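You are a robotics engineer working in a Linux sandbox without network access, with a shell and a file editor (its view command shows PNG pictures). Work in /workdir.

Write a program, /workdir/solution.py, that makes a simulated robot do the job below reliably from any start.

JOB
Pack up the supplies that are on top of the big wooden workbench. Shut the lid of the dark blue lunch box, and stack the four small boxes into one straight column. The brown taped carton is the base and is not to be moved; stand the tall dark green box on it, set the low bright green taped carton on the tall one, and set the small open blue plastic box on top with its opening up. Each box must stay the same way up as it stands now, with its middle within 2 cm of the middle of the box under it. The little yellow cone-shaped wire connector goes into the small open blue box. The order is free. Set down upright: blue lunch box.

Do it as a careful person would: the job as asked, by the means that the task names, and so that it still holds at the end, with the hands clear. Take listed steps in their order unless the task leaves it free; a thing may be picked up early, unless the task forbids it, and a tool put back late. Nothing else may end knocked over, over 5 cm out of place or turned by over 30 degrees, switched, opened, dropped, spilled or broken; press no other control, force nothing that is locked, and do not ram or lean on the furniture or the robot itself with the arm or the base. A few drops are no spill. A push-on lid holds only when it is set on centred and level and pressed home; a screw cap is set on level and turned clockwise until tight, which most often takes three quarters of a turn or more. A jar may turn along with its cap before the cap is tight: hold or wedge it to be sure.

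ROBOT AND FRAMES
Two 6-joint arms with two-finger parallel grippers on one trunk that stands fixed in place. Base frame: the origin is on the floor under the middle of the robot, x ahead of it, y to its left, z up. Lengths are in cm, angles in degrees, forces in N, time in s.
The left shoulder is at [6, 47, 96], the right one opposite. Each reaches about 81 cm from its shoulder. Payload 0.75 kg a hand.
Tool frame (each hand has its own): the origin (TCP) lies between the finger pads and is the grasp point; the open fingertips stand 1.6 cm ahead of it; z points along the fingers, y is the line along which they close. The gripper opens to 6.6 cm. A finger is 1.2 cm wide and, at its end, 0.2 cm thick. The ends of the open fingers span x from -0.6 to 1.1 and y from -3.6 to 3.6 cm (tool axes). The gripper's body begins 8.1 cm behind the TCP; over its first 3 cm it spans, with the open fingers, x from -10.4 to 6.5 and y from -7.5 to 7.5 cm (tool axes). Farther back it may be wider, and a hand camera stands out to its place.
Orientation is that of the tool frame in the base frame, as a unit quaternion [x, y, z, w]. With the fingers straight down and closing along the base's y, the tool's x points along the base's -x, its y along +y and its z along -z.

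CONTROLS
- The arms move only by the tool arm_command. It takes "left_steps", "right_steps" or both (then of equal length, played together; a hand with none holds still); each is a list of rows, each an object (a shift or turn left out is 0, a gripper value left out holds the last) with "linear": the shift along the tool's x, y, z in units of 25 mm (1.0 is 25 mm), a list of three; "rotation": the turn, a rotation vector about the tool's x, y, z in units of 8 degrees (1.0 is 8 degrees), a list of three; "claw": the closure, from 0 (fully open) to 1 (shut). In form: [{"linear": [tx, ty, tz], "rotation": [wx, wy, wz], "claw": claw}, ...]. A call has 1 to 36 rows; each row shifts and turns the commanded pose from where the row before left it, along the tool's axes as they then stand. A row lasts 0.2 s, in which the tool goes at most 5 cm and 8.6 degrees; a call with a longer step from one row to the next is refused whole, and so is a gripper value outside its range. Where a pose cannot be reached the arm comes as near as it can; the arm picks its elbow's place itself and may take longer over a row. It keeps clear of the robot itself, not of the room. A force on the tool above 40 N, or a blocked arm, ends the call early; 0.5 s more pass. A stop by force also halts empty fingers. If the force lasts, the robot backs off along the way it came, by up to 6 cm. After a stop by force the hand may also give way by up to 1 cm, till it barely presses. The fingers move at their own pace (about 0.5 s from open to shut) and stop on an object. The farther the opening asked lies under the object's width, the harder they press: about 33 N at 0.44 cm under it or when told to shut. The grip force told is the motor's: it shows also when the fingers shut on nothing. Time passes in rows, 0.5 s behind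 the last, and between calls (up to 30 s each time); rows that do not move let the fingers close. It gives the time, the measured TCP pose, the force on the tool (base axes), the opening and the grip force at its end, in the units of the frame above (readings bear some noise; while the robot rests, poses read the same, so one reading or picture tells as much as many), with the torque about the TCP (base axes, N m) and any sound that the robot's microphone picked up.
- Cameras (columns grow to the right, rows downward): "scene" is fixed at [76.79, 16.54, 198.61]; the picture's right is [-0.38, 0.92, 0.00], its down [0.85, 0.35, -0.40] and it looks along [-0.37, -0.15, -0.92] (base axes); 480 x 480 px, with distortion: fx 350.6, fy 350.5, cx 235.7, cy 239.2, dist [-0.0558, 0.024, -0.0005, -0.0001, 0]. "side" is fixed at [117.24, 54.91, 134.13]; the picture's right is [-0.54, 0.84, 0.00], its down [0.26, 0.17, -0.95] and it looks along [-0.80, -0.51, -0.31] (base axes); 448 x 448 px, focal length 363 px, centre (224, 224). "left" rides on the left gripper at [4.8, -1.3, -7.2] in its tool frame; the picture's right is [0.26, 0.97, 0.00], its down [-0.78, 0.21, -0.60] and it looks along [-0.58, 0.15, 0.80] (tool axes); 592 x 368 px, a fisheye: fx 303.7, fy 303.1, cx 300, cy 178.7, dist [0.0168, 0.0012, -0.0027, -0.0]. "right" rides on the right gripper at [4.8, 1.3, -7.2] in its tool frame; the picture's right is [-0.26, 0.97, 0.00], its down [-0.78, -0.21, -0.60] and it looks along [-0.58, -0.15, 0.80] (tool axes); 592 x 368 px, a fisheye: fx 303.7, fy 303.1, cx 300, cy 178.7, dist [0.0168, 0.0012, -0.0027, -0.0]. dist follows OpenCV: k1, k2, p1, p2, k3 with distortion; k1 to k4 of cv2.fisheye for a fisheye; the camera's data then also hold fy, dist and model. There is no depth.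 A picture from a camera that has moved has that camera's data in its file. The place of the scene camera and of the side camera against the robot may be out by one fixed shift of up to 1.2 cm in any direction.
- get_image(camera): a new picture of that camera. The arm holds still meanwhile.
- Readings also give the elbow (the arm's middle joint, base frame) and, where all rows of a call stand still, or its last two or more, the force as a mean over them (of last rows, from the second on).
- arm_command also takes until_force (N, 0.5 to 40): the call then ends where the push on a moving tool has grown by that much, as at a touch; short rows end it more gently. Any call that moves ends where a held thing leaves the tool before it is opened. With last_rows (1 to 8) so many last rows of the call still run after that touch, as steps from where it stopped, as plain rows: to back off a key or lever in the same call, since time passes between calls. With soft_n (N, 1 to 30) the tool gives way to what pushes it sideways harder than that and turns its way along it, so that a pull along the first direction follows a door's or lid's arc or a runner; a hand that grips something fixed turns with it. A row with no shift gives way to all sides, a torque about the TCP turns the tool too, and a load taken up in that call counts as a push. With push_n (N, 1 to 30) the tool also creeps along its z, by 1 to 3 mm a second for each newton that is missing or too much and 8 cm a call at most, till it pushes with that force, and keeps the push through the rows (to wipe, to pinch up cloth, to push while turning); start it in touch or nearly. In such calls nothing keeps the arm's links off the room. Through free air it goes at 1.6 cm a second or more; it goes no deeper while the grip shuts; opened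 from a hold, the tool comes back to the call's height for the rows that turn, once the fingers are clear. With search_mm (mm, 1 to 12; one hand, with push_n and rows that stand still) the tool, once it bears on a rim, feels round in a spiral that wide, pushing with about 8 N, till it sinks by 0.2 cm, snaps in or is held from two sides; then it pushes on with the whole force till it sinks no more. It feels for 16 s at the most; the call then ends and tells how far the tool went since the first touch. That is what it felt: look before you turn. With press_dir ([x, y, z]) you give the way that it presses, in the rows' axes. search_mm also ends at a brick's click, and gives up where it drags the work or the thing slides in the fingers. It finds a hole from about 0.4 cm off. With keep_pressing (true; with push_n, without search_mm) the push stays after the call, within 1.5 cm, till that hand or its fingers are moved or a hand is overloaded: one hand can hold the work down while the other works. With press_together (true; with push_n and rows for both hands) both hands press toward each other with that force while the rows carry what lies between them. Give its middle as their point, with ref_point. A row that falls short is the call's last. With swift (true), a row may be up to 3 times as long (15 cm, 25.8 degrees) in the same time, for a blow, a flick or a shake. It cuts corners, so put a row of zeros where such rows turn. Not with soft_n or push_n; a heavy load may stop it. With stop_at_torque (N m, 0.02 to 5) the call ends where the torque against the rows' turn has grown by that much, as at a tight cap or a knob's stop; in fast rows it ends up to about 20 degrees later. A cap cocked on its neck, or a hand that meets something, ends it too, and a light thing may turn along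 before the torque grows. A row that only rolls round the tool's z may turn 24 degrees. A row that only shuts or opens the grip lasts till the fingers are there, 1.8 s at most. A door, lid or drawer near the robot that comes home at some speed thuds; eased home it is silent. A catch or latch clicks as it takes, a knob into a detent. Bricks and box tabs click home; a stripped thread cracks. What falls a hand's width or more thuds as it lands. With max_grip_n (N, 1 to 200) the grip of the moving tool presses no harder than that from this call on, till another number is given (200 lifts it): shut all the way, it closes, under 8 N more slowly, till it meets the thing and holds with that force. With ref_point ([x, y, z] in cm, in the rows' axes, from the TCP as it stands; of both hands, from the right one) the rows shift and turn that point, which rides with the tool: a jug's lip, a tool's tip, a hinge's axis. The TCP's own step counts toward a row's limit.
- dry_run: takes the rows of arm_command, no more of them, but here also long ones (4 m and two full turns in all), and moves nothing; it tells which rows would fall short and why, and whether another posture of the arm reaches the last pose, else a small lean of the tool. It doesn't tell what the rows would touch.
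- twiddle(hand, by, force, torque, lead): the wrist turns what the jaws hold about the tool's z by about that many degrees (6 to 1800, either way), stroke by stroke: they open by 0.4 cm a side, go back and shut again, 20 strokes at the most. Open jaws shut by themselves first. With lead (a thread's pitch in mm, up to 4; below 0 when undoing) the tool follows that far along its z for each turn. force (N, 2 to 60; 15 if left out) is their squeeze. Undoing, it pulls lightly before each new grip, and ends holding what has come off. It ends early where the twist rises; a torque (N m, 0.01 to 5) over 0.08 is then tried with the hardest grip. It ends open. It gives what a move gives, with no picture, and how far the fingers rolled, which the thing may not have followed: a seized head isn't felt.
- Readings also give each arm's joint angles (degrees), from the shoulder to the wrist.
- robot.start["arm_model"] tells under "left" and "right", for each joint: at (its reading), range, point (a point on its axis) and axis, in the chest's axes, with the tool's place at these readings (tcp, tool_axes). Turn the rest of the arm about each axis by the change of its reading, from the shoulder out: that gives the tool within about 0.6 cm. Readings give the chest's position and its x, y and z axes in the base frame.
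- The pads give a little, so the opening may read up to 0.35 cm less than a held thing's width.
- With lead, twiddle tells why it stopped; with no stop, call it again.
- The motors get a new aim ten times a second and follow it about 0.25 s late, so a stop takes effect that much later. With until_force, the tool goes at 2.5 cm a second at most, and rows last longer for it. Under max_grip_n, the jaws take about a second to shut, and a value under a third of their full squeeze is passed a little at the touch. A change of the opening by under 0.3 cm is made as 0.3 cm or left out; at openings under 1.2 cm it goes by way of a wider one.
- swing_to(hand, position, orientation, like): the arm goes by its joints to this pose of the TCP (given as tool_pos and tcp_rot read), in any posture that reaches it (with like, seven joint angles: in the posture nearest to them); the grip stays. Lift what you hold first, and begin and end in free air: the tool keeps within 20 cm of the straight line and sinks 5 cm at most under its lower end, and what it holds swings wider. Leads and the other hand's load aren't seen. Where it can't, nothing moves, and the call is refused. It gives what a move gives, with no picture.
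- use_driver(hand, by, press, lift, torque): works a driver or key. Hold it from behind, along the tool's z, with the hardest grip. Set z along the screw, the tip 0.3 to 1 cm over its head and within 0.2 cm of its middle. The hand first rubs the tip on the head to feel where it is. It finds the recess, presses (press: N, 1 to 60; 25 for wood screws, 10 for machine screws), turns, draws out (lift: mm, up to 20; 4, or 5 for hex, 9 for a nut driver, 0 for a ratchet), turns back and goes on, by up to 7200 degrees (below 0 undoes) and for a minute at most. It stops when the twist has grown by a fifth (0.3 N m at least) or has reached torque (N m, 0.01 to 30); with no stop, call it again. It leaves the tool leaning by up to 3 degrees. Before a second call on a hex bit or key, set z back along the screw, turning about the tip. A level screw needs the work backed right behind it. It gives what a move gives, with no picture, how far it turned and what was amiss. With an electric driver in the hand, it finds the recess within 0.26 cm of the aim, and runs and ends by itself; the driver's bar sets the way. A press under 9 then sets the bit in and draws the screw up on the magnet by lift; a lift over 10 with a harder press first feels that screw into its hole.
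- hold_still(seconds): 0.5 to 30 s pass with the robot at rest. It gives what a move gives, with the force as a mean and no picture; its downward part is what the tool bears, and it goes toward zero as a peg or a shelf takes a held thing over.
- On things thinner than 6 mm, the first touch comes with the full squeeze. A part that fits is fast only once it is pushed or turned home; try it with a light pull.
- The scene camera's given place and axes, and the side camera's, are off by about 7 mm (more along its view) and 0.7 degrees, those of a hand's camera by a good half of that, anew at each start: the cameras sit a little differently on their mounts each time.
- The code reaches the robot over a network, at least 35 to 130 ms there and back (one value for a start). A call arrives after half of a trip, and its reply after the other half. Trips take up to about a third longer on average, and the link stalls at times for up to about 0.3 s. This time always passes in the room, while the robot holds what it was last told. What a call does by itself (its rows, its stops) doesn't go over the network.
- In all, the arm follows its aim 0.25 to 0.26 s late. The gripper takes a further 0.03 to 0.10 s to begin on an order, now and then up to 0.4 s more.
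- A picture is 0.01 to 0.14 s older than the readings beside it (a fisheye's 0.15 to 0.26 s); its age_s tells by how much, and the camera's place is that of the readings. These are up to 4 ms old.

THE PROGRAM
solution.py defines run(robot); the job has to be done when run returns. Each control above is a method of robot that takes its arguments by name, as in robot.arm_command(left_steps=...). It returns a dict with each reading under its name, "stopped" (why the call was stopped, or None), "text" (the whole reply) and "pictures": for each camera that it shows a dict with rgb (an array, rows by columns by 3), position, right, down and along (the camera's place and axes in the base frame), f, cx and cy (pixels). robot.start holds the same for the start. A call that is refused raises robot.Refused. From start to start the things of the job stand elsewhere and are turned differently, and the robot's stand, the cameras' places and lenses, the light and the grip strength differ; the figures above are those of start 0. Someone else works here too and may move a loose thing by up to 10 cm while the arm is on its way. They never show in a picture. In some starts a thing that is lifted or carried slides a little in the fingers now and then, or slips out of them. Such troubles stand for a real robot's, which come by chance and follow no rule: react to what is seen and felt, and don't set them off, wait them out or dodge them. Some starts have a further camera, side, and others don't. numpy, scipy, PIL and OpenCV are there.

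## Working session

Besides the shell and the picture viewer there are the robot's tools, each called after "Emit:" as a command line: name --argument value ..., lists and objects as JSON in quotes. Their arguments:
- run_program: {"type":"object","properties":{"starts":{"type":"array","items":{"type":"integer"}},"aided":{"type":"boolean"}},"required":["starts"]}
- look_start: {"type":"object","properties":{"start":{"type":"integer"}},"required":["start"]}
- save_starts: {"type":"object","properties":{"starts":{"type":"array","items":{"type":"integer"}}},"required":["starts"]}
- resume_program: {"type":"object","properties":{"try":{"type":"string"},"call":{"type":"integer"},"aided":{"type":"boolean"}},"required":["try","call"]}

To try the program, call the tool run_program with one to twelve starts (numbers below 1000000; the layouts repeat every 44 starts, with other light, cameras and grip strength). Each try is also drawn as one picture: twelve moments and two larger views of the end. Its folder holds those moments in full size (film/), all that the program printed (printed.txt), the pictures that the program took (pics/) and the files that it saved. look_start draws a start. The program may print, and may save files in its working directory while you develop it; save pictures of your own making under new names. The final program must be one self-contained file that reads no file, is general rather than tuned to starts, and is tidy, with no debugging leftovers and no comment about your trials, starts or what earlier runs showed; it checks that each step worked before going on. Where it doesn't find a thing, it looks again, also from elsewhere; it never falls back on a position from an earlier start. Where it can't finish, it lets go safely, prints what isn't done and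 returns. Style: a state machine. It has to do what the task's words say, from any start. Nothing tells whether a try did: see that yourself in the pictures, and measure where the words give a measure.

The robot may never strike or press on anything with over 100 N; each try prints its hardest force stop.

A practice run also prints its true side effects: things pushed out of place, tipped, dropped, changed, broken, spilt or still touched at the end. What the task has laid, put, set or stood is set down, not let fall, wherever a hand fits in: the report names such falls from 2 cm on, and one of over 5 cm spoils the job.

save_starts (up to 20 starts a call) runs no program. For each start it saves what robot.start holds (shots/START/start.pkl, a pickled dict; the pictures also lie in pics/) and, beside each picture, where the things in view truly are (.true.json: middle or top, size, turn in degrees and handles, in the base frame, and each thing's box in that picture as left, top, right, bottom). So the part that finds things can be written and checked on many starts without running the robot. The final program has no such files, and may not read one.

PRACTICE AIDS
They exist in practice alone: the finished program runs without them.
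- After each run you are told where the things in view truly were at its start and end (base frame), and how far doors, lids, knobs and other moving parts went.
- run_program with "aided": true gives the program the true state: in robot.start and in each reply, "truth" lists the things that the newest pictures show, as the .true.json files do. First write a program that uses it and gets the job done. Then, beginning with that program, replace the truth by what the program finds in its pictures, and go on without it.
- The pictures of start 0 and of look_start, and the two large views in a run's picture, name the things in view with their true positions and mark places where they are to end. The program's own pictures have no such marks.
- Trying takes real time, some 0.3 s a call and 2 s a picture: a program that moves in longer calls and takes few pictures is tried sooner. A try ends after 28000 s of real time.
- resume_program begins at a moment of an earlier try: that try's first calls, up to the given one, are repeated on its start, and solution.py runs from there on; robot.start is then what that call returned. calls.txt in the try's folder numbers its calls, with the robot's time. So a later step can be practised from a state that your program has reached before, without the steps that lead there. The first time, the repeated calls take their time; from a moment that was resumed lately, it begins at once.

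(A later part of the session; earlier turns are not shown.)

```bash
cd /workdir/dev; cat parts/40_arm.py; cat c3.py; cat dbg.py dbg_run.py; cat lg.sh
```

```text
# -------------------------------------------------------------------------------------- arms

UPPER_ARM, FOREARM, HAND, ELBOW_BEND = 30.594, 30.0, 20.0, 11.31
JOINT_LIMITS = np.array([[-130, -90, 26, -168, -100, -168], [130, 66, 166, 168, 122, 168]])
COMPLIANCE = np.array([0.19, 0.19, 0.15, 0.35, 0.35, 0.35])  # degrees per N m
DEAD_ZONE = 10.0  # of the wrist's bend, where its two rolling joints line up
WIDE_OPEN, RELEASE_OPENING = 6.6, 2.6
FINGERTIP = np.array([0.3, 0, 1.6])
REST = {"linear": [0, 0, 0]}


def links(joints):
    """The elbow, the wrist and the tool's pose, counted from the shoulder."""
    q = np.moveaxis(joints, -1, 0)
    swing = turn(2, q[0])
    elbow = (swing @ turn(1, q[1] + ELBOW_BEND))[..., 2] * UPPER_ARM
    forearm = swing @ turn(1, q[1] + q[2])
    wrist = elbow + forearm[..., 2] * FOREARM
    axes = forearm @ turn(2, q[3]) @ turn(1, q[4]) @ turn(2, q[5])
    return elbow, wrist, pose_of(wrist + axes[..., 2] * HAND, axes)


def joints_for(tool):
    """The inverse of links, with the forearm rolled by under 90 degrees; NaN out of reach."""
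    wrist = tool[..., :3, 3] - tool[..., :3, 2] * HAND
    span = np.where(norm(wrist) < UPPER_ARM + FOREARM, np.maximum(norm(wrist), 1), np.nan)
    slope = np.degrees(np.arctan2(norm(wrist[..., :2]), wrist[..., 2]))
    upper, lower = (np.degrees(np.arccos(np.clip((a * a + span * span - b * b) / (2 * a * span), -1, 1)))
                    for a, b in ((UPPER_ARM, FOREARM), (FOREARM, UPPER_ARM)))
    rest = np.swapaxes(turn(2, heading(wrist)) @ turn(1, slope + lower), -1, -2) @ tool[..., :3, :3]
    way = np.where(rest[..., 0, 2] < 0, -1, 1)[..., None]
    return np.stack([heading(wrist), slope - upper - ELBOW_BEND, upper + lower + ELBOW_BEND,
                     heading(way * rest[..., :, 2]), way[..., 0] * lean(rest),
                     heading(way * rest[..., 2, :] * [-1, 1, 1])], -1)


def flipped(joints):
    """The other posture of the wrist for the same pose."""
    return wrap(joints * [1, 1, 1, 1, -1, 1] + [0, 0, 0, 180, 0, 180])


def allowed(joints):
    return ((joints > JOINT_LIMITS[0]) & (joints < JOINT_LIMITS[1])).all(-1)


def jacobian(joints):
    """The tool's shift and turn for a degree of each joint."""
    tools = links(joints + np.r_[np.zeros((1, 6)), 0.01 * np.eye(6)])[2]
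    return np.transpose([between(tools[0], tool) for tool in tools[1:]]) / 0.01


def joints_near(joints, tool, stiffness):
    """Joints near the given ones that put the TCP at the tool's place, turned nearly like it."""
    weights = np.array([30, 30, 30, 1, 1, 1])
    moved = joints.copy()
    for _ in range(3):
        slopes = np.r_[jacobian(moved) * weights[:, None], stiffness * np.eye(6)]
        misses = np.r_[between(links(moved)[2], tool) * weights, stiffness * (joints - moved)]
        moved = moved + np.clip(np.linalg.lstsq(slopes, misses, rcond=None)[0], -10, 10)
    return moved


def hand_balls(opening):
    """The hand's outline in the tool frame, as balls (x, y, z, radius); the fingers come first."""
    fingers = [(0.3 - 0.07 * min(depth, 3) + across * (0.5 + 0.29 * depth),
                side * (opening / 2 + 0.16 + 0.41 * depth), 1.6 - depth, 0)
               for depth in (0, 1.5, 3, 4.5, 6, 7.5) for across in (-1, 1) for side in (-1, 1)]
    rail = [(0, y, -10, 2.6) for y in np.linspace(-5.5, 5.5, 5)]
    cameras = [(4.7, y, -8.2, 1.8) for y in (-1.5, 1.5)] + [(-9, 0, -12, 3.5)]
    return np.array(fingers + rail + cameras + [(4, 0, -11, 2.6), (-1, 0, -14, 3.5), (0, 0, -19, 4.5)])


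def finger_edges(opening, steps):
    """Points along the four edges of each finger, from its tip: by step, edge and finger."""
    outer = hand_balls(opening)[:24, :3].reshape(6, 2, 2, 3)
    corners = np.concatenate([outer, outer * [1, 0, 1] + np.sign(outer) * Y * opening / 2], 1)
    return np.linspace(corners[0], corners[-1], steps)


def carry_balls(pose, balls):
    middles = carry(pose, balls[:, :3])
    return np.concatenate([middles, np.broadcast_to(balls[:, 3:], middles.shape[:-1] + (1,))], -1)


class Arm:
    """One arm: where its hand truly is, and how to make its soft joints go where they should.

    The true pose is that of the joints as read plus `error` (six joint offsets and a shift),
    which is learnt from the hand's camera.
    """

    ERROR_AT_START = np.diag([0.6, 0.6, 0.8, 2.5, 2.0, 2.5, 2.0, 2.0, 0.7]) ** 2
    ERROR_PER_MOVE = np.diag([0.2, 0.2, 0.3, 0.8, 0.8, 0.8, 0.3, 0.3, 0.3]) ** 2

    def __init__(self, robot, side):
        self.robot, self.side = robot, side
        self.outward = 1 if side == "left" else -1
        self.shoulder = np.array([6.0, 47.0 * self.outward, 96.0])
        self.signs = np.where([1, 0, 0, 1, 0, 1], -self.outward, 1)
        self.home = np.array([10.0 * self.outward, -25, 85, 0, 100, 0])
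        self.error, self.error_doubt = np.zeros(9), self.ERROR_AT_START
        self.extra_lag, self.stretched = np.zeros((2, 6)), 62.0
        self.load = self.grip = None
        self.clicks = 0
        self.read(robot.start)
        self.aim = self.joints_at_look = self.joints
        self.aim_known = False
        self.mount = inverse(self.pose) @ camera_pose(robot.start["pictures"][side])

    def read(self, reply):
        axes = Rotation.from_quat(reply[f"{self.side}_tcp_rot"]).as_matrix()
        self.joints = np.delete(reply[f"{self.side}_joint angles"], 2) * self.signs
        self.joints = joints_near(self.joints, pose_of(reply[f"{self.side}_tool_pos"] - self.shoulder, axes), 0.5)
        self.opening = reply[f"{self.side}_gripper_width"]

    @property
    def origin(self):
        return self.shoulder + self.error[6:]

    @property
    def pose(self):
        return self.pose_at(self.joints)

    def pose_at(self, joints):
        return shifted(links(joints + self.error[:6])[2], self.origin)

    def joints_at(self, poses):
        return joints_for(shifted(poses, -self.origin)) - self.error[:6]

    def balls_at(self, joints, opening=None):
        """The hand and the forearm in the base frame."""
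        elbow, wrist, tool = links(joints + self.error[:6])
        hand = carry_balls(tool, hand_balls(self.opening if opening is None else opening))
        forearm = elbow[..., None, :] + np.linspace(0, 0.85, 6)[:, None] * (wrist - elbow)[..., None, :]
        forearm = np.concatenate([forearm, np.full(forearm.shape[:-1] + (1,), 4.0)], -1)
        return np.concatenate([hand, forearm], -2) + np.r_[self.origin, 0]

    def blocks(self):
        """Blocks around the whole arm, for the other one to keep clear of."""
        elbow, wrist, _ = links(self.joints)
        q = self.joints
        return [(pose_of(self.origin + elbow / 2, turn(2, q[0]) @ turn(1, q[1])), np.array([16, 9, 38])),
                (pose_of(self.origin + (elbow + wrist) / 2, turn(2, q[0]) @ turn(1, q[1] + q[2])),
                 np.array([9, 9, 38])),
                (self.pose @ pose_of((-2.5, 0, -15.5)), np.array([20, 16, 16])),
                (self.pose @ pose_of((0, 0, -3)), np.array([6, self.opening + 6, 9]))]

    def camera_doubt(self):
        """How far off the hand's pose may be (see Fit), after the way gone since the last look."""
        travel = np.abs(self.joints - self.joints_at_look).max()
        self.error_doubt = self.error_doubt + self.ERROR_PER_MOVE * np.clip(travel / 30, 0.2, 1.5)
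        self.joints_at_look = self.joints
        return np.linalg.cholesky(self.error_slopes() @ self.error_doubt @ self.error_slopes().T)

    def error_slopes(self):
        return np.c_[jacobian(self.joints + self.error[:6]), np.eye(6, 3)]

    def correct(self, pose, covariance):
        """Take in a better estimate of the hand's pose."""
        slopes = self.error_slopes()
        before = slopes @ self.error_doubt @ slopes.T
        gain = self.error_doubt @ slopes.T @ np.linalg.inv(before)
        for _ in range(3):
            self.error = self.error + gain @ between(self.pose, pose)
        self.error_doubt = self.error_doubt - 0.9 * gain @ (before - covariance) @ gain.T

    def forget_error(self):
        self.error, self.error_doubt = np.zeros(9), self.ERROR_AT_START

    def lag(self, joints, ways):
        """How far weight and friction keep each joint from its aim after a move that way."""
        weight = self.load.weight if self.load else 0
        lever = np.sin(np.radians([joints[1] + ELBOW_BEND, joints[1] + joints[2]])) @ [1, 0.6]
        lever += weight * norm(links(joints)[2][:2, 3]) / 30
        sag = np.array([-0.05, 0.35 + 1.05 * lever, 0.33 + 0.4 * weight, 0, 0, 0])
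        friction = np.array([0.24, 0.66 + 0.35 * abs(lever), 0.53, 0.35, 0.35, 0.3])
        rising, falling = self.extra_lag
        return sag + (rising + falling) / 2 + ways * ((rising - falling) / 2 - friction)

    def aims_along(self, path):
        """What to command so that the joints follow a path, and the way each one goes last."""
        lag, ways = np.where([0, 1, 1, 0, 0, 0], self.lag(path[0], 0), path[0] - self.aim), np.zeros(6)
        aims = [self.aim]
        for before, after in zip(path[:-1], path[1:]):
            moving = np.abs(after - before) > 0.02
            ways = np.where(moving, np.sign(after - before), ways)
            lag = np.where(moving, self.lag(after, ways), lag)
            aims += [before - lag, after - lag] if len(aims) == 1 else [after - lag]
        return np.array(aims), ways

    def awkward(self, path):
        """Which steps of a path are better made by the joints than by rows.

        Rows fall short at the wrist's dead point. Where the arm is stretched and the shoulder and
        the elbow turn against each other, their friction reads as a great force and stops them.
        """
        moves, middles = np.diff(path, axis=0), (path[:-1] + path[1:]) / 2
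        opposed = (moves[:, 1] * moves[:, 2] < 0) & (middles[:, 2] < self.stretched)
        return opposed | (np.abs(middles[:, 4]) < DEAD_ZONE)

    @staticmethod
    def rows_along(aims, pace):
        """Rows of at most `pace` cm each that start and end gently."""
        tools = links(aims)[2]
        steps = np.max([norm(np.diff(tools[:, :3, 3], axis=0)) / pace,
                        norm(np.diff(aims, axis=0)) / min(1.5 * pace + 1, 5.5),
                        np.abs(np.diff(aims[:, 1:], axis=0).sum(-1)) / 6], axis=0)
        done = np.r_[0, np.cumsum(steps + 1e-6)]
        count = int(np.ceil(done[-1])) + 2
        speeds = np.minimum(1, 0.45 * np.minimum(np.arange(count, 0, -1), np.arange(count) + 1))
        marks = np.r_[0, np.cumsum(speeds)] * done[-1] / speeds.sum()
        tools = links(resampled(aims, done, marks))[2]
        moves = [between(np.eye(4), move) for move in inverse(tools[:-1]) @ tools[1:]]
        return [{"linear": (move[:3] / 2.5).tolist(), "rotation": (move[3:] / 8).tolist()}
                for move in moves]

    def heed(self, reply):
        """Take in the reply to a move, and raise what went wrong in it."""
        self.read(reply)
        self.clicks += "click" in reply["text"]
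        stopped = reply["stopped"] or "out of reach" in reply["text"] and "short of its aim"
        if stopped:
            self.aim, self.aim_known = self.joints, False
        if self.load and not self.load.fills(self.opening):
            lost, self.load = self.load, None
            lost.pose = lost.stood_under(self.pose @ self.grip)
            raise Trouble(f"the {lost.name} slipped out of the fingers")
        if stopped:
            raise Stopped(f"the {self.side} arm stopped: {stopped}")

    def send(self, rows, **options):
        for first in range(0, len(rows), 36):
            self.heed(self.robot.arm_command(**{f"{self.side}_steps": rows[first:first + 36]}, **options))

    def glide(self, aims, pace):
        self.aim = aims[-1]
        self.send(self.rows_along(aims, pace) + [REST] * 2)

    def swing(self, aim):
        """Go by the joints, which also settles where the command stands; whether it was done."""
        tool = shifted(links(aim)[2], self.shoulder)
        try:
            reply = self.robot.swing_to(
                hand=self.side, position=tool[:3, 3].tolist(),
                orientation=Rotation.from_matrix(tool[:3, :3]).as_quat().tolist(),
                like=np.insert(aim * self.signs, 2, 0).tolist())
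        except self.robot.Refused:
            return False
        self.aim, self.aim_known = aim, True
        self.heed(reply)
        return True

    def follow(self, path, pace, touching=False):
        """Go along a path of joints, and learn from where they come to rest."""
        if not self.aim_known:
            self.swing(self.joints - self.lag(self.joints, 0))
        aims, ways = self.aims_along(path)
        awkward = self.awkward(np.r_[path[:1], path])
        awkward[0] = awkward[1]
        cuts = np.r_[0, np.flatnonzero(np.diff(awkward)) + 1, len(awkward)]
        for first, last in zip(cuts[:-1], cuts[1:]):
            if not awkward[first]:
                self.glide(aims[first:last + 1], pace)
                continue
            for index in [*range(first + 1, last, max(int(pace), 1)), last]:
                if not self.swing(aims[index]):
                    self.glide(np.array([self.aim, aims[index]]), pace)
        if awkward[-1]:
            self.send([REST] * 2)
        if not touching:
            miss = (self.joints - path[-1]) * np.where([0, 0, 0, 1, 0, 1], not awkward[-1], 1)
            self.extra_lag += 0.6 * np.clip(miss, -0.8, 0.8) * [ways > 0, ways < 0]
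            self.aim_known &= np.abs(miss).max() < 2

    def persist(self, path_from_here, pace, touching=False):
        """Follow a path and go on after a stop, the more often if it may be due to friction."""
        for tries in itertools.count(1):
            try:
                return self.follow(path_from_here(), pace, touching)
            except Stopped:
                self.stretched = min(max(self.stretched, self.joints[2] + 6), 80)
                if tries >= (12 if self.joints[2] < 66 else 3):
                    raise

    def line(self, goals):
        """The joints along the straight ways from pose to pose."""
        path = [self.joints]
        for goal in np.reshape(goals, (-1, 4, 4)):
            begin = self.pose_at(path[-1])
            move = between(begin, goal)
            count = int(max(norm(move[:3]), norm(move[3:]) / 3)) + 1
            for share in np.arange(1, count + 1) / count:
                pose = shifted(twist(move * share, begin[:3, 3]) @ begin, -self.origin)
                path.append(joints_near(path[-1] + self.error[:6], pose, 0.15) - self.error[:6])
        if not allowed(path[-1]):
            raise Trouble(f"the {self.side} arm cannot reach that far")

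    def slide(self, goal, pace=1.0, within=0.3):
        """Go straight to a pose, and make up for what the joints fall short of it."""
        for _ in range(3):
            self.persist(lambda: self.line(goal), pace)
            if norm(between(self.pose, goal)[:3]) < within:
                return
        if norm(between(self.pose, goal)[:3]) > within + 0.7:
            raise Trouble(f"something holds up the {self.side} arm")

    def touch_down(self, goal, farthest=2.0, step=0.4):
        """Sink to a pose and on below it, until something holds the hand up by more than a step."""
        for depth in np.arange(step, farthest + step, step):
            self.persist(lambda: self.line(shifted(goal, -depth * Z)), 0.6, touching=True)
            if self.pose[2, 3] > goal[2, 3] - depth + step + 0.05:
                return
        raise Trouble(f"the {self.side} hand meets nothing under it")

    def press(self, force):
        """Bear down with about this force, by aiming the soft joints beyond where they are."""
        give = COMPLIANCE * np.degrees(-force / 100) * jacobian(self.joints)[2]
        aim = self.joints + give - self.lag(self.joints, np.clip(4 * give, -1, 1))
        self.glide(np.array([self.aim, aim]), 0.5)

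    def set_opening(self, opening, **options):
        self.send([{"claw": float(np.clip(1 - opening / WIDE_OPEN, 0, 1))}, REST], **options)


from vis import *
np.set_printoptions(linewidth=200,suppress=True,precision=2)
NAMES={'base':'box of cabinet screws','tall_box':'screw box','low_box':'box of brads','open_box':'wall box','connector':'wire connector'}
def mkworld(s):
    class R: start=pickle.load(open(f'/workdir/shots/{s}/start.pkl','rb'))
    w=World(R); T=truth(s)
    for k,n in NAMES.items(): getattr(w,k).pose=tp(T[n])
    pv=T['lunch box lid']['pivot']; w.lunch_box.pose=pose_of((pv[0]+7.1,pv[1],92.15))
    for a in w.arms: a.joints=a.aim=a.home.copy()
    w.front=min(t.corners()[:,0].min() for t in w.standing())-.5
    return w
def desc(t):
    g=t.grasp; P=g.poses; q=t.arm.joints_at(t.start@P); s='%s%s p%2.0f u%.1f q%.0f'%(t.thing.name.split()[0][0].upper(),t.arm.side[0],np.degrees(np.arcsin(-P[2,2])),-P[0,3],q[2])
    if t.place is not None: s+='>%.0f'%t.arm.joints_at(t.place@P)[2]+('' if t.support else '@%s%+.0f'%(t.place[:2,3].round().astype(int),heading(t.place[:3,0])))
    return s
def simulate(w):
    out=[]
    try:
        for k in range(10):
            if len(w.column)==4: break
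            p=Planner(w); t=p.next_transfer()
            if t.thing is w.connector:
                d,c=p.drop(t.arm,p.layout); out.append(desc(t)[:6]+' tip%.1f c%.1f'%(carry(d.poses,FINGERTIP[None])[0,2]+3.2,t.cost)); w.stowed=True
            elif t.press is not None:
                g=t.grasp.poses; out.append('PULL press%.1f yaw%.0f c%.1f '%(t.press,heading(g[:3,2]),t.cost)+desc(t)); d=(t.place-t.start)[:3,3]
                t.thing.pose=t.place if t.press else shifted(t.start,d*.6)@pose_of(axes=turn(2,-30*np.sign(d@t.start[:3,1])))
            else: out.append(desc(t)+(' c%.1f'%t.cost if t.support else '')); t.thing.pose=t.place
    except Trouble as e: out.append('!!! '+str(e))
    if not w.stowed: out.append('NOT STOWED')
    return ' | '.join(out)
if __name__=='__main__':
  for s in (range(int(sys.argv[1]),int(sys.argv[2])) if len(sys.argv)==3 else map(int,sys.argv[1].split(','))):
    w=mkworld(s); t0=time.time(); lc=min(lid_arc(w,a)[1] for a in w.arms); w.set_lid(0)
    print('%2d'%s,'L%.1f'%lc,simulate(w),'%.0fs'%(time.time()-t0),flush=True)


# ---- debug tail
import pickle, time, traceback
np.set_printoptions(linewidth=200, suppress=True, precision=2)
NAMES = {'brown carton': 'box of cabinet screws', 'tall dark green box': 'screw box', 'bright green carton': 'box of brads',
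         'open blue box': 'wall box', 'wire connector': 'wire connector', 'lunch box': 'lunch box'}
LOG = open('log.txt', 'w')
def log(*a): print(*a, file=LOG, flush=True)
class Proxy:
    def __init__(s, robot): s.r = robot; s.start = robot.start; s.Refused = robot.Refused; s.n = 0; s.calls = [('start', {}, robot.start)]; s.truth = {}; s.seen(robot.start); s.pic = 0
    def seen(s, o):
        for t in o.get('truth', []) or []:
            if t['centre'][0] < 78 or t['name'] != 'wire connector': s.truth[t['name']] = t
    def __getattr__(s, n):
        def f(**k):
            o = getattr(s.r, n)(**k); s.n += 1; s.seen(o)
            if n != 'get_image':
                h = k.get('hand') or ('left' if 'left_steps' in k else 'right')
                extra = [l for l in o['text'].split('\n') if not l.startswith(('stops so far', 'stopped in', 'left_', 'right_', 'chest', 'time_s', 'left joints', 'right joints', 'truth'))]
                log('  #%d t%.0f %s %s' % (s.n, o['time_s'], h[0], len(k.get(h + '_steps', [])) or n), np.array(o[h + '_tool_pos']), 'q', np.delete(o[h + '_joint angles'], 2).round().astype(int),
                    'F', np.round(o[h + '_ft_force']).astype(int), 'w', o[h + '_gripper_width'], o[h + '_finger_force'], {a: b for a, b in k.items() if n == 'arm_command' and 'steps' not in a} or '', o['stopped'] or '', str(extra)[:300] if extra else '')
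            else: s.pic += 1; log('  #%d pic %s' % (s.n, k['camera']))
            return o
        return f
FITS = []
def drawfit(im, f, col=(255, 0, 255)):
    rel = f.relative(f.state); eye = inverse(rel)[:3, 3]
    for e in f.shape.edges:
        m, h = e.middle, e.half
        if max((eye - m) @ a for a in e.faces) > 0:
            uv = f.view.pixels(carry(rel, m + np.linspace(-1, 1, 9)[:, None] * h))
            if np.abs(uv).max() < 3000: cv2.polylines(im, [(uv * 8).astype(np.int32)], False, col, 1, cv2.LINE_AA, 3)
def instrument(P):
    import copy
    def wrapm(cls, name, after=None, before=None):
        old = getattr(cls, name)
        def new(self, *a, **k):
            if before: before(self, *a, **k)
            r = old(self, *a, **k)
            if after: after(self, r, *a, **k)
            return r
        setattr(cls, name, new)
    def init_after(f, r, *a, **k): f.made = (P.n, f.view.pose.copy(), f.view.open.copy() if f.view.fisheye else None)
    wrapm(Fit, '__init__', init_after)
    def polish_after(f, r, *a, **k):
        if not f.view.fisheye or len(f.shape.edges) == 6 and f.outline <= .9: return
        im = getattr(f.view, 'im', None)
        if im is None: im = f.view.im = (f.view.rgb * (0.7 + 0.3 * f.view.open[..., None])).astype(np.uint8); f.view.k = 0
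        drawfit(im, f, (255, 0, 255) if sound(f) else (255, 0, 0)); f.view.k += 1
        txt = '#%d f%.2f s%.2f o%.2f x%.1f' % (P.n, f.fill, f.shown, f.outline, norm(f.state))
        cv2.putText(im, txt, (3, 368 - 16 * f.view.k + 10), 0, 0.5, (0, 0, 0), 3); cv2.putText(im, txt, (3, 368 - 16 * f.view.k + 10), 0, 0.5, (255, 255, 0), 1)
        cv2.imwrite('fit%03d.jpg' % P.n, im[..., ::-1])
        log('    fit', f.shape.size, txt, 'pose', f.pose[:3, 3], 'yaw%.1f lean%.1f' % (heading(f.pose[:3, 0]), lean(f.pose)), 'cam', (f.state @ f.doubt.T)[6:])
        if DUMP: pickle.dump(dict(rgb=f.view.rgb.astype(np.uint8), view={k: getattr(f.view, k) for k in ('focal', 'centre', 'fisheye', 'distortion')}, pose=f.made[1], open=f.made[2] > .5, size=f.shape.size, guess=f.guess, doubt=f.doubt, pivot=f.pivot, blocks=f.blocks, balls=f.balls, state=f.state), open('fit%03d_%d.pkl' % (P.n, f.view.k), 'wb'))
    wrapm(Fit, 'polish', lambda f, r, *a: len(f.shape.edges) == 6 and polish_after(f, r)); wrapm(Fit, 'solve', lambda f, r: polish_after(r, r))
    def follow_after(arm, r, path, *a, **k): log('    follow miss', between(arm.pose_at(path[-1]), arm.pose), 'dq', arm.joints - path[-1], 'moved', (path[-1] - path[0]).round(1))
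    wrapm(Arm, 'follow', follow_after)
    def tr(name):
        t = P.truth.get(NAMES[name]); return '' if not t else 'truth %s yaw %s tilt %s' % (t['centre'], t.get('yaw'), t.get('tilt'))
    def survey_after(e, r, *a, **k):
        for t in a[1]: log('    survey', t.name, None if t.pose is None else (t.middle, round(float(heading(t.pose[:3, 0])))), tr(t.name))
        log('    missing', [t.name for t in r])
    wrapm(Eyes, 'survey', survey_after)
    def spilt_after(e, r, view):
        box = e.world.open_box; mouth = grid(*[cells(l - 1, 0.2) for l in box.size[:2]], [box.size[2] / 2]); red, green, blue = view.sample(view.rgb, view.pixels(carry(inverse(view.pose) @ box.pose, mouth))[None])[0].T
        log('    == spilt', r, 'count', ((blue < 0.85 * green - 2) & (red < 90)).sum(), tr('wire connector'), tr('open blue box'))
    wrapm(Eyes, 'spilt', spilt_after)
    wrapm(Skills, 'measure_pile', lambda s, r: [log('    == pile', b.name, s.world.offset(b), tr(b.name)) for b in s.world.pile[1:]])
    wrapm(Eyes, 'sight', lambda e, r, arm, thing, *a, **k: log('    sight', arm.side, thing.name, 'OK' if r else 'FAIL', 'err', arm.error, 'rel', (inverse(thing.pose) @ arm.pose)[:3, 3], tr(thing.name)))
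    def tdesc(s, t): log('==', t.arm.side, t.thing.name, 'pitch %.0f' % np.degrees(np.arcsin(-t.grasp.poses[2, 2])), t.grasp.poses[:3, 3], 'gate %.1f' % t.grasp.gates, None if t.place is None else (t.place[:3, 3], round(float(heading(t.place[:3, 0])))), t.support and t.support.name)
    wrapm(Skills, 'reach', before=tdesc)
    W = {}
    def g_after(e, now, w, box, prior):
        ref = e.world.under(box); a, b = P.truth.get(NAMES[box.name]), P.truth.get(NAMES[ref.name])
        ray = now[:3, 3] - (w.pose @ w.mount)[:3, 3]; h = ray * [1, 1, 0] / norm(ray[:2]); B = np.array([h, np.cross(Z, h), Z])
        er = None if not a or not b else [B @ ((p[:3, 3] - ref.middle) - (np.array(a['centre']) - b['centre'])) for p in (prior, W['seen'], now)]
        log('    watch', 'off', e.world.offset(box) + now[:3, 3] - box.middle, 'lean %.1f' % lean(now), 'd%.0f el%.0f' % (norm(ray), -np.degrees(np.arcsin(ray[2] / norm(ray)))), *([] if er is None else ['ERR prior', er[0], 'seen', er[1], 'fused', er[2], 'tilt', a.get('tilt')]))
    wrapm(Eyes, 'measure', lambda e, r, *a: W.update(seen=r)); wrapm(Eyes, 'gauge', g_after)
    wrapm(Arm, 'touch_down', lambda arm, r, goal, *a, **k: log('    == touched at %.1f above goal' % (arm.pose[2, 3] - goal[2, 3]), a))
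    for st in State:
        if hasattr(Job, st.name.lower()): wrapm(Job, st.name.lower(), before=lambda j, n=st.name: log('=====', n, 'cpu %.0f' % time.process_time()))
    oldinit = Trouble.__init__
    def ti(s, *a): oldinit(s, *a); log('!!!!', *a)
    Trouble.__init__ = ti
    return wrapm
DUMP = True
def run(robot):
    P = Proxy(robot); instrument(P)
    try: Job(P).run()
    except Exception: log(traceback.format_exc()); print(traceback.format_exc()[-700:])
#!/bin/bash
# compact log of a run
grep "==\|!!!\|watch\|FAIL\|click\|max_grip\|Error\|stopped" /workdir/runs/$1/log.txt | grep -v "PLAN\|SURVEY\|== place\|===== PICK\|^  #.*stopped in" | cut -c1-${2:-200}
```

```bash
cd /workdir/dev; cat parts/15_paint.py parts/20_shapes.py parts/55_eyes.py
```

```text
class Paint(IntEnum):
    BLUE = 0
    NAVY = 1
    GREEN = 2
    DARK = 3
    YELLOW = 4
    BROWN = 5
    TAPE = 6
    GREEN_SIDE = 7
    BROWN_SIDE = 8
    GLOSSY_DARK = 9
    FINGER = 10


# ------------------------------------------------------------------------------------ shapes

@dataclass
class Edge:
    """A straight edge, where two faces meet or where two paints meet on one face."""
    middle: np.ndarray
    half: np.ndarray
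    faces: tuple
    paint: Paint
    inward: np.ndarray
    radius: float = 0.0
    crease_shift: np.ndarray = 0.0


class Shape:
    """What a camera sees of a thing: small coloured patches of its surface, and its edges."""

    def __init__(self, size):
        self.size = np.array(size, float)
        self.points, self.normals = np.zeros((0, 3)), np.zeros((0, 3))
        self.areas, self.paints = np.zeros(0), np.zeros(0, int)
        self.edges = []

    def add_patches(self, points, normals, area, paints):
        count = len(points)
        self.points = np.r_[self.points, points]
        self.normals = np.r_[self.normals, np.broadcast_to(normals, (count, 3))]
        self.areas = np.r_[self.areas, np.broadcast_to(area, count)]
        self.paints = np.r_[self.paints, np.broadcast_to(paints, count)]

    def add_block(self, size, paint_at, spacing, pose=np.eye(4)):
        """The six faces of a block; paint_at(points, normal) tells their colours."""
        size = np.array(size, float)
        for axis, side in itertools.product(range(3), (-1, 1)):
            ranges = [cells(length, spacing) for length in size]
            ranges[axis] = [side * size[axis] / 2]
            points, normal = grid(*ranges), side * np.eye(3)[axis]
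            self.add_patches(carry(pose, points), pose[:3, :3] @ normal,
                             size.prod() / size[axis] / len(points), paint_at(points, normal))

    def add_prism(self, ring, height, paint, spacing, pose, taper=1.0):
        """A solid on a convex ring of floor points; its top is the ring shrunk to `taper`."""
        low, high = carry(pose, ring), carry(pose, ring * taper + Z * height)
        axis, foot, head = pose[:3, 2], low.mean(0), high.mean(0)
        sides = np.cross(np.roll(low, -1, 0) - low, high - low)
        normals = sides / norm(sides)[:, None]
        for i, j in zip(range(-1, len(ring) - 1), range(len(ring))):
            length = norm(low[j] - low[i])
            for near, far, normal in (((low[i], low[j]), (high[i], high[j]), normals[i]),
                                      ((low[i], low[j]), (foot, foot), -axis),
                                      ((high[i], high[j]), (head, head), axis)):
                depth = norm(np.cross(far[0] - near[0], near[1] - near[0])) / norm(near[1] - near[0])
                u, v = grid(cells(1, spacing / length) + 0.5, cells(1, spacing / depth) + 0.5).T[..., None]
                points = (1 - v) * (near[0] + u * (near[1] - near[0])) + v * (far[0] + u * (far[1] - far[0]))
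                widths = (1 - v[:, 0]) * norm(near[1] - near[0]) + v[:, 0] * norm(far[1] - far[0])
                self.add_patches(points, normal, widths * depth / len(points), paint)
            for a, b, other, radius in ((low[i], low[j], -axis, 0), (high[i], high[j], axis, 0),
                                        (low[j], high[j], normals[j], 1e-6)):
                self.edges.append(Edge((a + b) / 2, (b - a) / 2, (normals[i], other), paint,
                                       -normals[i] - other, radius))

    def add_outline(self, paint, corner=0.0, wall=0.0):
        """The twelve edges; upright ones may be rounded, and an open top has walls."""
        for axis, a, b in itertools.product(range(3), (-1, 1), (-1, 1)):
            along, first, second = np.roll(np.eye(3), -axis, 0) * [[1], [a], [b]]
            outward = first + second
            self.edges.append(Edge(outward * self.size / 2, along * (self.size / 2 - corner),
                                   (first, second), paint, -outward, corner * (axis == 2),
                                   -wall * (outward - Z) * (outward[2] > 0)))


def plain_box(size, paint, corner, wall=0.0):
    shape = Shape(size)
    shape.add_block(size, lambda points, normal: paint, 0.7)
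    shape.add_outline(paint, corner, wall)
    return shape


def taped_carton(size, paint, labelled, tape_width, tape_drop):
    """Tape runs along the top and down both ends; either long side may bear the label."""
    length, _, height = size

    def paint_at(points, normal):
        taped = (np.abs(points[:, 1]) < tape_width / 2) & (points[:, 2] > height / 2 - tape_drop)
        return np.where(taped, Paint.TAPE, labelled if normal[1] else paint)

    shape = Shape(size)
    shape.add_block(size, paint_at, 0.55)
    shape.add_outline(paint)
    for side in (-1, 1):
        across = side * Y * tape_width / 2
        shape.edges.append(Edge(across + Z * height / 2, X * length / 2, (Z,), paint, side * Y))
        for end in (-X, X):
            middle = end * length / 2 + across + Z * (height - tape_drop) / 2
            shape.edges.append(Edge(middle, Z * tape_drop / 2, (end,), paint, side * Y))
        middle = side * X * length / 2 + Z * (height / 2 - tape_drop)
        shape.edges.append(Edge(middle, Y * tape_width / 2, (side * X,), paint, -Z))
    return shape


def rounded(length, width, radius, steps):
    """The ring of floor points of a rectangle with round corners, anticlockwise."""
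    return np.array([turn(2, 90 * corner + angle) @ X * radius
                     + np.sign(turn(2, 90 * corner + 45) @ X) * [length / 2 - radius, width / 2 - radius, 0]
                     for corner in range(4) for angle in cells(90, 90 / steps) + 45])


def winged_cone(lying_towards=None):
    """The connector, on its wide end or on its side with its tip towards a heading."""
    shape, frame = Shape((2.4, 1.5, 2.4)), np.eye(4)
    if lying_towards is not None:
        frame = pose_of(-0.6 * Z, turn(2, lying_towards) @ turn(1, 98) @ turn(2, 90))
    shape.add_prism(rounded(1.5, 1.5, 0.75, 3), 2.4, Paint.YELLOW, 0.2, frame @ pose_of(-1.2 * Z), 0.55)
    for side in (-1, 1):
        shape.add_block((0.52, 0.2, 1.0), lambda points, normal: Paint.YELLOW, 0.2,
                        frame @ pose_of((side * 0.94, 0, -0.45)))
    return shape


def fingertips(opening):
    """The outline of the fingers' ends as the hand's own camera sees it, in the tool frame."""
    shape = Shape((2.6, opening, 2.8))
    for side in (-1, 1):
        corners = (np.array([(1.39, 1.31, -1.2), (0.81, 0.16, 1.6), (0.81, 0, 1.6), (-0.17, 0, 1.6),
                             (-1.18, 0.28, -1.2)]) + Y * opening / 2) * [1, side, 1]
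        shape.add_patches(corners.mean(0)[None], X - Z, 1.0, Paint.FINGER)
        for a, b in corners[[(0, 1), (2, 3), (3, 4)], :]:
            shape.edges.append(Edge((a + b) / 2, (b - a) / 2, (X - Z,), Paint.FINGER,
                                    corners.mean(0) - (a + b) / 2))
    return shape


LUNCH_BOX_SIZE = np.array([13.9, 21.1, 4.3])
LID_THICKNESS = 2.4
HINGE = np.array([-7.1, 0.0, 2.25])


def lid_pose(angle):
    """The lid's frame in the lunch box's: its origin is the middle of the lid's underside."""
    return pose_of(HINGE, turn(1, -angle)) @ pose_of(-HINGE * X)


def lunch_box(angle):
    shape = Shape(LUNCH_BOX_SIZE)
    ring = rounded(*LUNCH_BOX_SIZE[:2], 2.2, 2)
    shape.add_prism(ring, LUNCH_BOX_SIZE[2], Paint.NAVY, 1.2, pose_of(LUNCH_BOX_SIZE * Z / 2, turn(0, 180)), 0.9)
    shape.add_prism(ring, LID_THICKNESS, Paint.NAVY, 1.2, lid_pose(angle), 0.92)
    return shape

def sound(fit):
    """Whether a fit can be trusted. Blur takes the more colour from a thing the smaller it shows."""
    fill = fit.fill * (1 + 4 / np.sqrt(fit.area + 10))
    return fit.shown > 0.15 and fill > 0.52 and fit.outline > 0.45 and fill * fit.outline > 0.32


def quality(fit):
    return fit.fill * fit.outline


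class Eyes:
    """Takes the pictures and keeps the world in step with them."""

    def __init__(self, robot, world):
        self.robot, self.world = robot, world
        self.calibrated = set()

    def picture(self, camera):
        return View(self.robot.get_image(camera=camera)["pictures"][camera], camera)

    def arms_in(self, view):
        """What the arms hide in a view: their balls, grown to close the gaps between them."""
        arms = [arm for arm in self.world.arms if arm.side != view.camera]
        return np.concatenate([arm.balls_at(arm.joints) for arm in arms]) + [0, 0, 0, 1.0]

    def hand_view(self, arm):
        """A picture by the hand's camera, with the fingers masked."""
        view = self.picture(arm.side)
        if arm not in self.calibrated and arm.load is None:
            self.calibrate(arm, view)
        view.pose = arm.pose @ arm.mount
        pixels = view.pixels(carry(inverse(arm.mount), finger_edges(arm.opening, 6))).astype(np.int32)
        for step, side in itertools.product(range(5), range(2)):
            cv2.fillConvexPoly(view.open, cv2.convexHull(np.vstack(pixels[step:step + 2, :, side])), 0)
        view.open = cv2.erode(view.open, np.ones((11, 11)))
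        return view

    def calibrate(self, arm, view):
        """Find how the hand's camera sits on its mount from where it shows the fingertips."""
        view.pose = arm.mount
        for attempt in range(10):
            fit = Fit(view, fingertips(arm.opening), np.eye(4), np.zeros(6),
                      np.diag([0.35, 0.35, 0.35, 0.3, 0.3, 0.3]), arm.mount[:3, 3])
            fit.state = RANDOM.normal(size=6) * min(attempt, 1)
            if fit.polish((14, 10, 6, 4, 3, 3)).outline > 0.9:
                arm.mount = fit.camera
                self.calibrated.add(arm)
                return

    @staticmethod
    def blobs(view, thing, count=3):
        """The places on the bench where a patch of the thing's colour and size shows best."""
        places = grid(*[np.arange(*ends, 0.5) for ends in WORK_AREA], [BENCH + thing.size[2] * 0.7])
        points = carry(inverse(view.pose), places)
        width = thing.size[:2].mean()
        blur = width * view.focal[0] / np.percentile(norm(points), 25) / 4
        match = view.matches[thing.paints].max(0) * view.open
        peaks = cv2.GaussianBlur(match, (0, 0), blur) - cv2.GaussianBlur(match, (0, 0), 2.5 * blur)
        scores = view.sample(peaks, view.pixels(points).reshape(-1, 4, 2)).ravel()
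        while count and scores.max() > 0.08:
            best = places[scores.argmax()]
            yield np.r_[best[:2], BENCH + thing.size[2] / 2]
            scores[norm(places - best) < 0.7 * width + 1] = 0
            count -= 1

    def find(self, view, thing, balls):
        """Search the whole bench for a thing; the fit, or None."""
        spread, fits = 0.12 * thing.size[:2].mean() + 0.2, []
        for place in self.blobs(view, thing):
            fits += [Fit(view, thing.shape, pose_of(place, turn(2, yaw)), [spread, spread, 0, 0, 0, 20],
                         blocks=self.world.blocks(thing), balls=balls).sketch() for yaw in (0, 60, -60)]
            fits = [fit for fit in fits if sound(fit) and fit.shown > 0.4 and fit.outline > 0.5]
            if any(quality(fit) > 0.6 for fit in fits):
                break
        return max(fits, key=quality, default=None)

    def locate(self, view, thing, balls, insist):
        """Look for a thing where it is believed to be, then elsewhere; whether it is accounted for.

        A thing whose place is hidden counts as there, unless we insist on seeing it.
        """
        for doubt in () if thing.pose is None else (0.7, 2.0):
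            fit = Fit(view, thing.shape, thing.pose, [doubt, doubt, 0, 0, 0, 7 * doubt],
                      blocks=self.world.blocks(thing), balls=balls).judge()
            if fit.shown < 0.5 and not insist:
                return True
            fit = fit.sketch()
            if sound(fit):
                if doubt * norm(fit.state) > 1.1:
                    thing.pose = fit.pose
                return True
        fit = self.find(view, thing, balls)
        if fit:
            thing.pose = fit.pose
        return fit is not None

    def read_lid(self, view, balls):
        """Tell from the lunch box's outline how far its lid stands open."""
        box, scores = self.world.lunch_box, {}
        for angle in (0, 80, 105):
            fit = Fit(view, lunch_box(angle), box.pose, [1, 1, 0, 0, 0, 5],
                      blocks=self.world.blocks(box), balls=balls).sketch()
            scores[angle] = quality(fit) * fit.fill ** 2 * fit.area
        self.world.set_lid(max(scores, key=scores.get))

    def survey(self, view, things, insist=False):
        """Bring the places of these things up to date; those that are missing."""
        world, balls = self.world, self.arms_in(view)
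        if world.lunch_box in things and world.lunch_box.pose is not None and not world.latched:
            self.read_lid(view, balls)
        things = sorted(things, key=lambda thing: 0 if thing.pose is None else -thing.middle[2])
        missing = [thing for thing in things
                   if thing not in world.pile[:-1] and not self.locate(view, thing, balls, insist)]
        corners = [thing.corners() for thing in things if thing not in missing]
        world.front = min([world.front] + [points[:, 0].min() - 0.5 for points in corners])
        return missing

    def spilt(self, view):
        """Whether the connector, let go in the open box, shows beside it rather than in it."""
        box, connector = self.world.open_box, self.world.connector
        mouth = grid(*[cells(length - 1, 0.2) for length in box.size[:2]], [box.size[2] / 2])
        pixels = view.pixels(carry(inverse(view.pose) @ box.pose, mouth))
        red, green, blue = view.sample(view.rgb, pixels[None])[0].T
        if ((blue < 0.85 * green - 2) & (red < 90)).sum() > 3:
            return False
        fit = self.find(view, connector, self.arms_in(view))
        if fit is None or norm(fit.pose[:3, 3] - box.middle) > 20:
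            return False
        connector.pose = fit.pose
        return True

    def sight(self, arm, thing):
        """Fit a thing in the hand camera's picture and learn from it where the hand truly is."""
        view, camera_doubt = self.hand_view(arm), arm.camera_doubt()
        blocks = self.world.blocks(thing) + [(hand.pose @ hand.grip, hand.load.size)
                                             for hand in self.world.arms if hand.load]

        def fit_of(shape, turn_doubt=1):
            return Fit(view, shape, thing.pose, [0.1, 0.1, 0, 0, 0, turn_doubt], camera_doubt,
                       arm.pose[:3, 3], blocks, self.arms_in(view)).solve()

        fit = fit_of(thing.shape)
        if thing is self.world.connector and fit.outline < 0.75:
            lying = {yaw: fit_of(winged_cone(yaw), 15) for yaw in range(0, 360, 45)}
            yaw = max(lying, key=lambda yaw: lying[yaw].merit())
            yaw += heading((inverse(thing.pose) @ lying[yaw].pose)[:3, 0])
            fit = max(fit, fit_of(winged_cone()), fit_of(winged_cone(yaw)), key=Fit.merit)
        if not sound(fit) or norm(fit.state) > 5.5:
            return False
        thing.pose, thing.shape = fit.pose, fit.shape
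        arm.correct(fit.camera @ inverse(arm.mount), camera_doubt @ fit.covariance[-6:, -6:] @ camera_doubt.T)
        return True

    def measure(self, view, box, guess, *doubts):
        """A box's pose by a hand's camera whose place is known, trying each doubt; or None."""
        fits = []
        for doubt in doubts:
            fits.append(Fit(view, box.shape, guess, doubt, blocks=self.world.blocks(box),
                            balls=self.arms_in(view)).solve())
            if sound(fits[-1]) and fits[-1].outline > 0.8:
                break
        best = max(fits, key=Fit.merit)
        return best.pose if sound(best) else None

    def gauge(self, arm, box, believed):
        """Where a box is, by one picture of this hand's camera and by what was believed.

        The picture tells little about distance, so that is mostly kept unless the box has moved.
        """
        view = self.hand_view(arm)
        seen = self.measure(view, box, believed, [0.8, 0.8, 0.8, 3, 3, 3], [1.3, 1.3, 2.2, 12, 12, 12])
        if seen is None:
            raise Trouble(f"the {box.name} does not show where it should be")
        ray = believed[:3, 3] - view.pose[:3, 3]
        along = np.outer(ray, ray) / (ray @ ray)
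        miss = between(believed, seen)
        if norm(miss[:3] - along @ miss[:3]) < 1.5 and norm(miss[:3]) < 2.5 and norm(miss[3:]) < 8:
            miss = np.r_[miss[:3] - 0.65 * along @ miss[:3], 0.35 * miss[3:] + 0.65 * along @ miss[3:]]
        return twist(miss, believed[:3, 3]) @ believed
```

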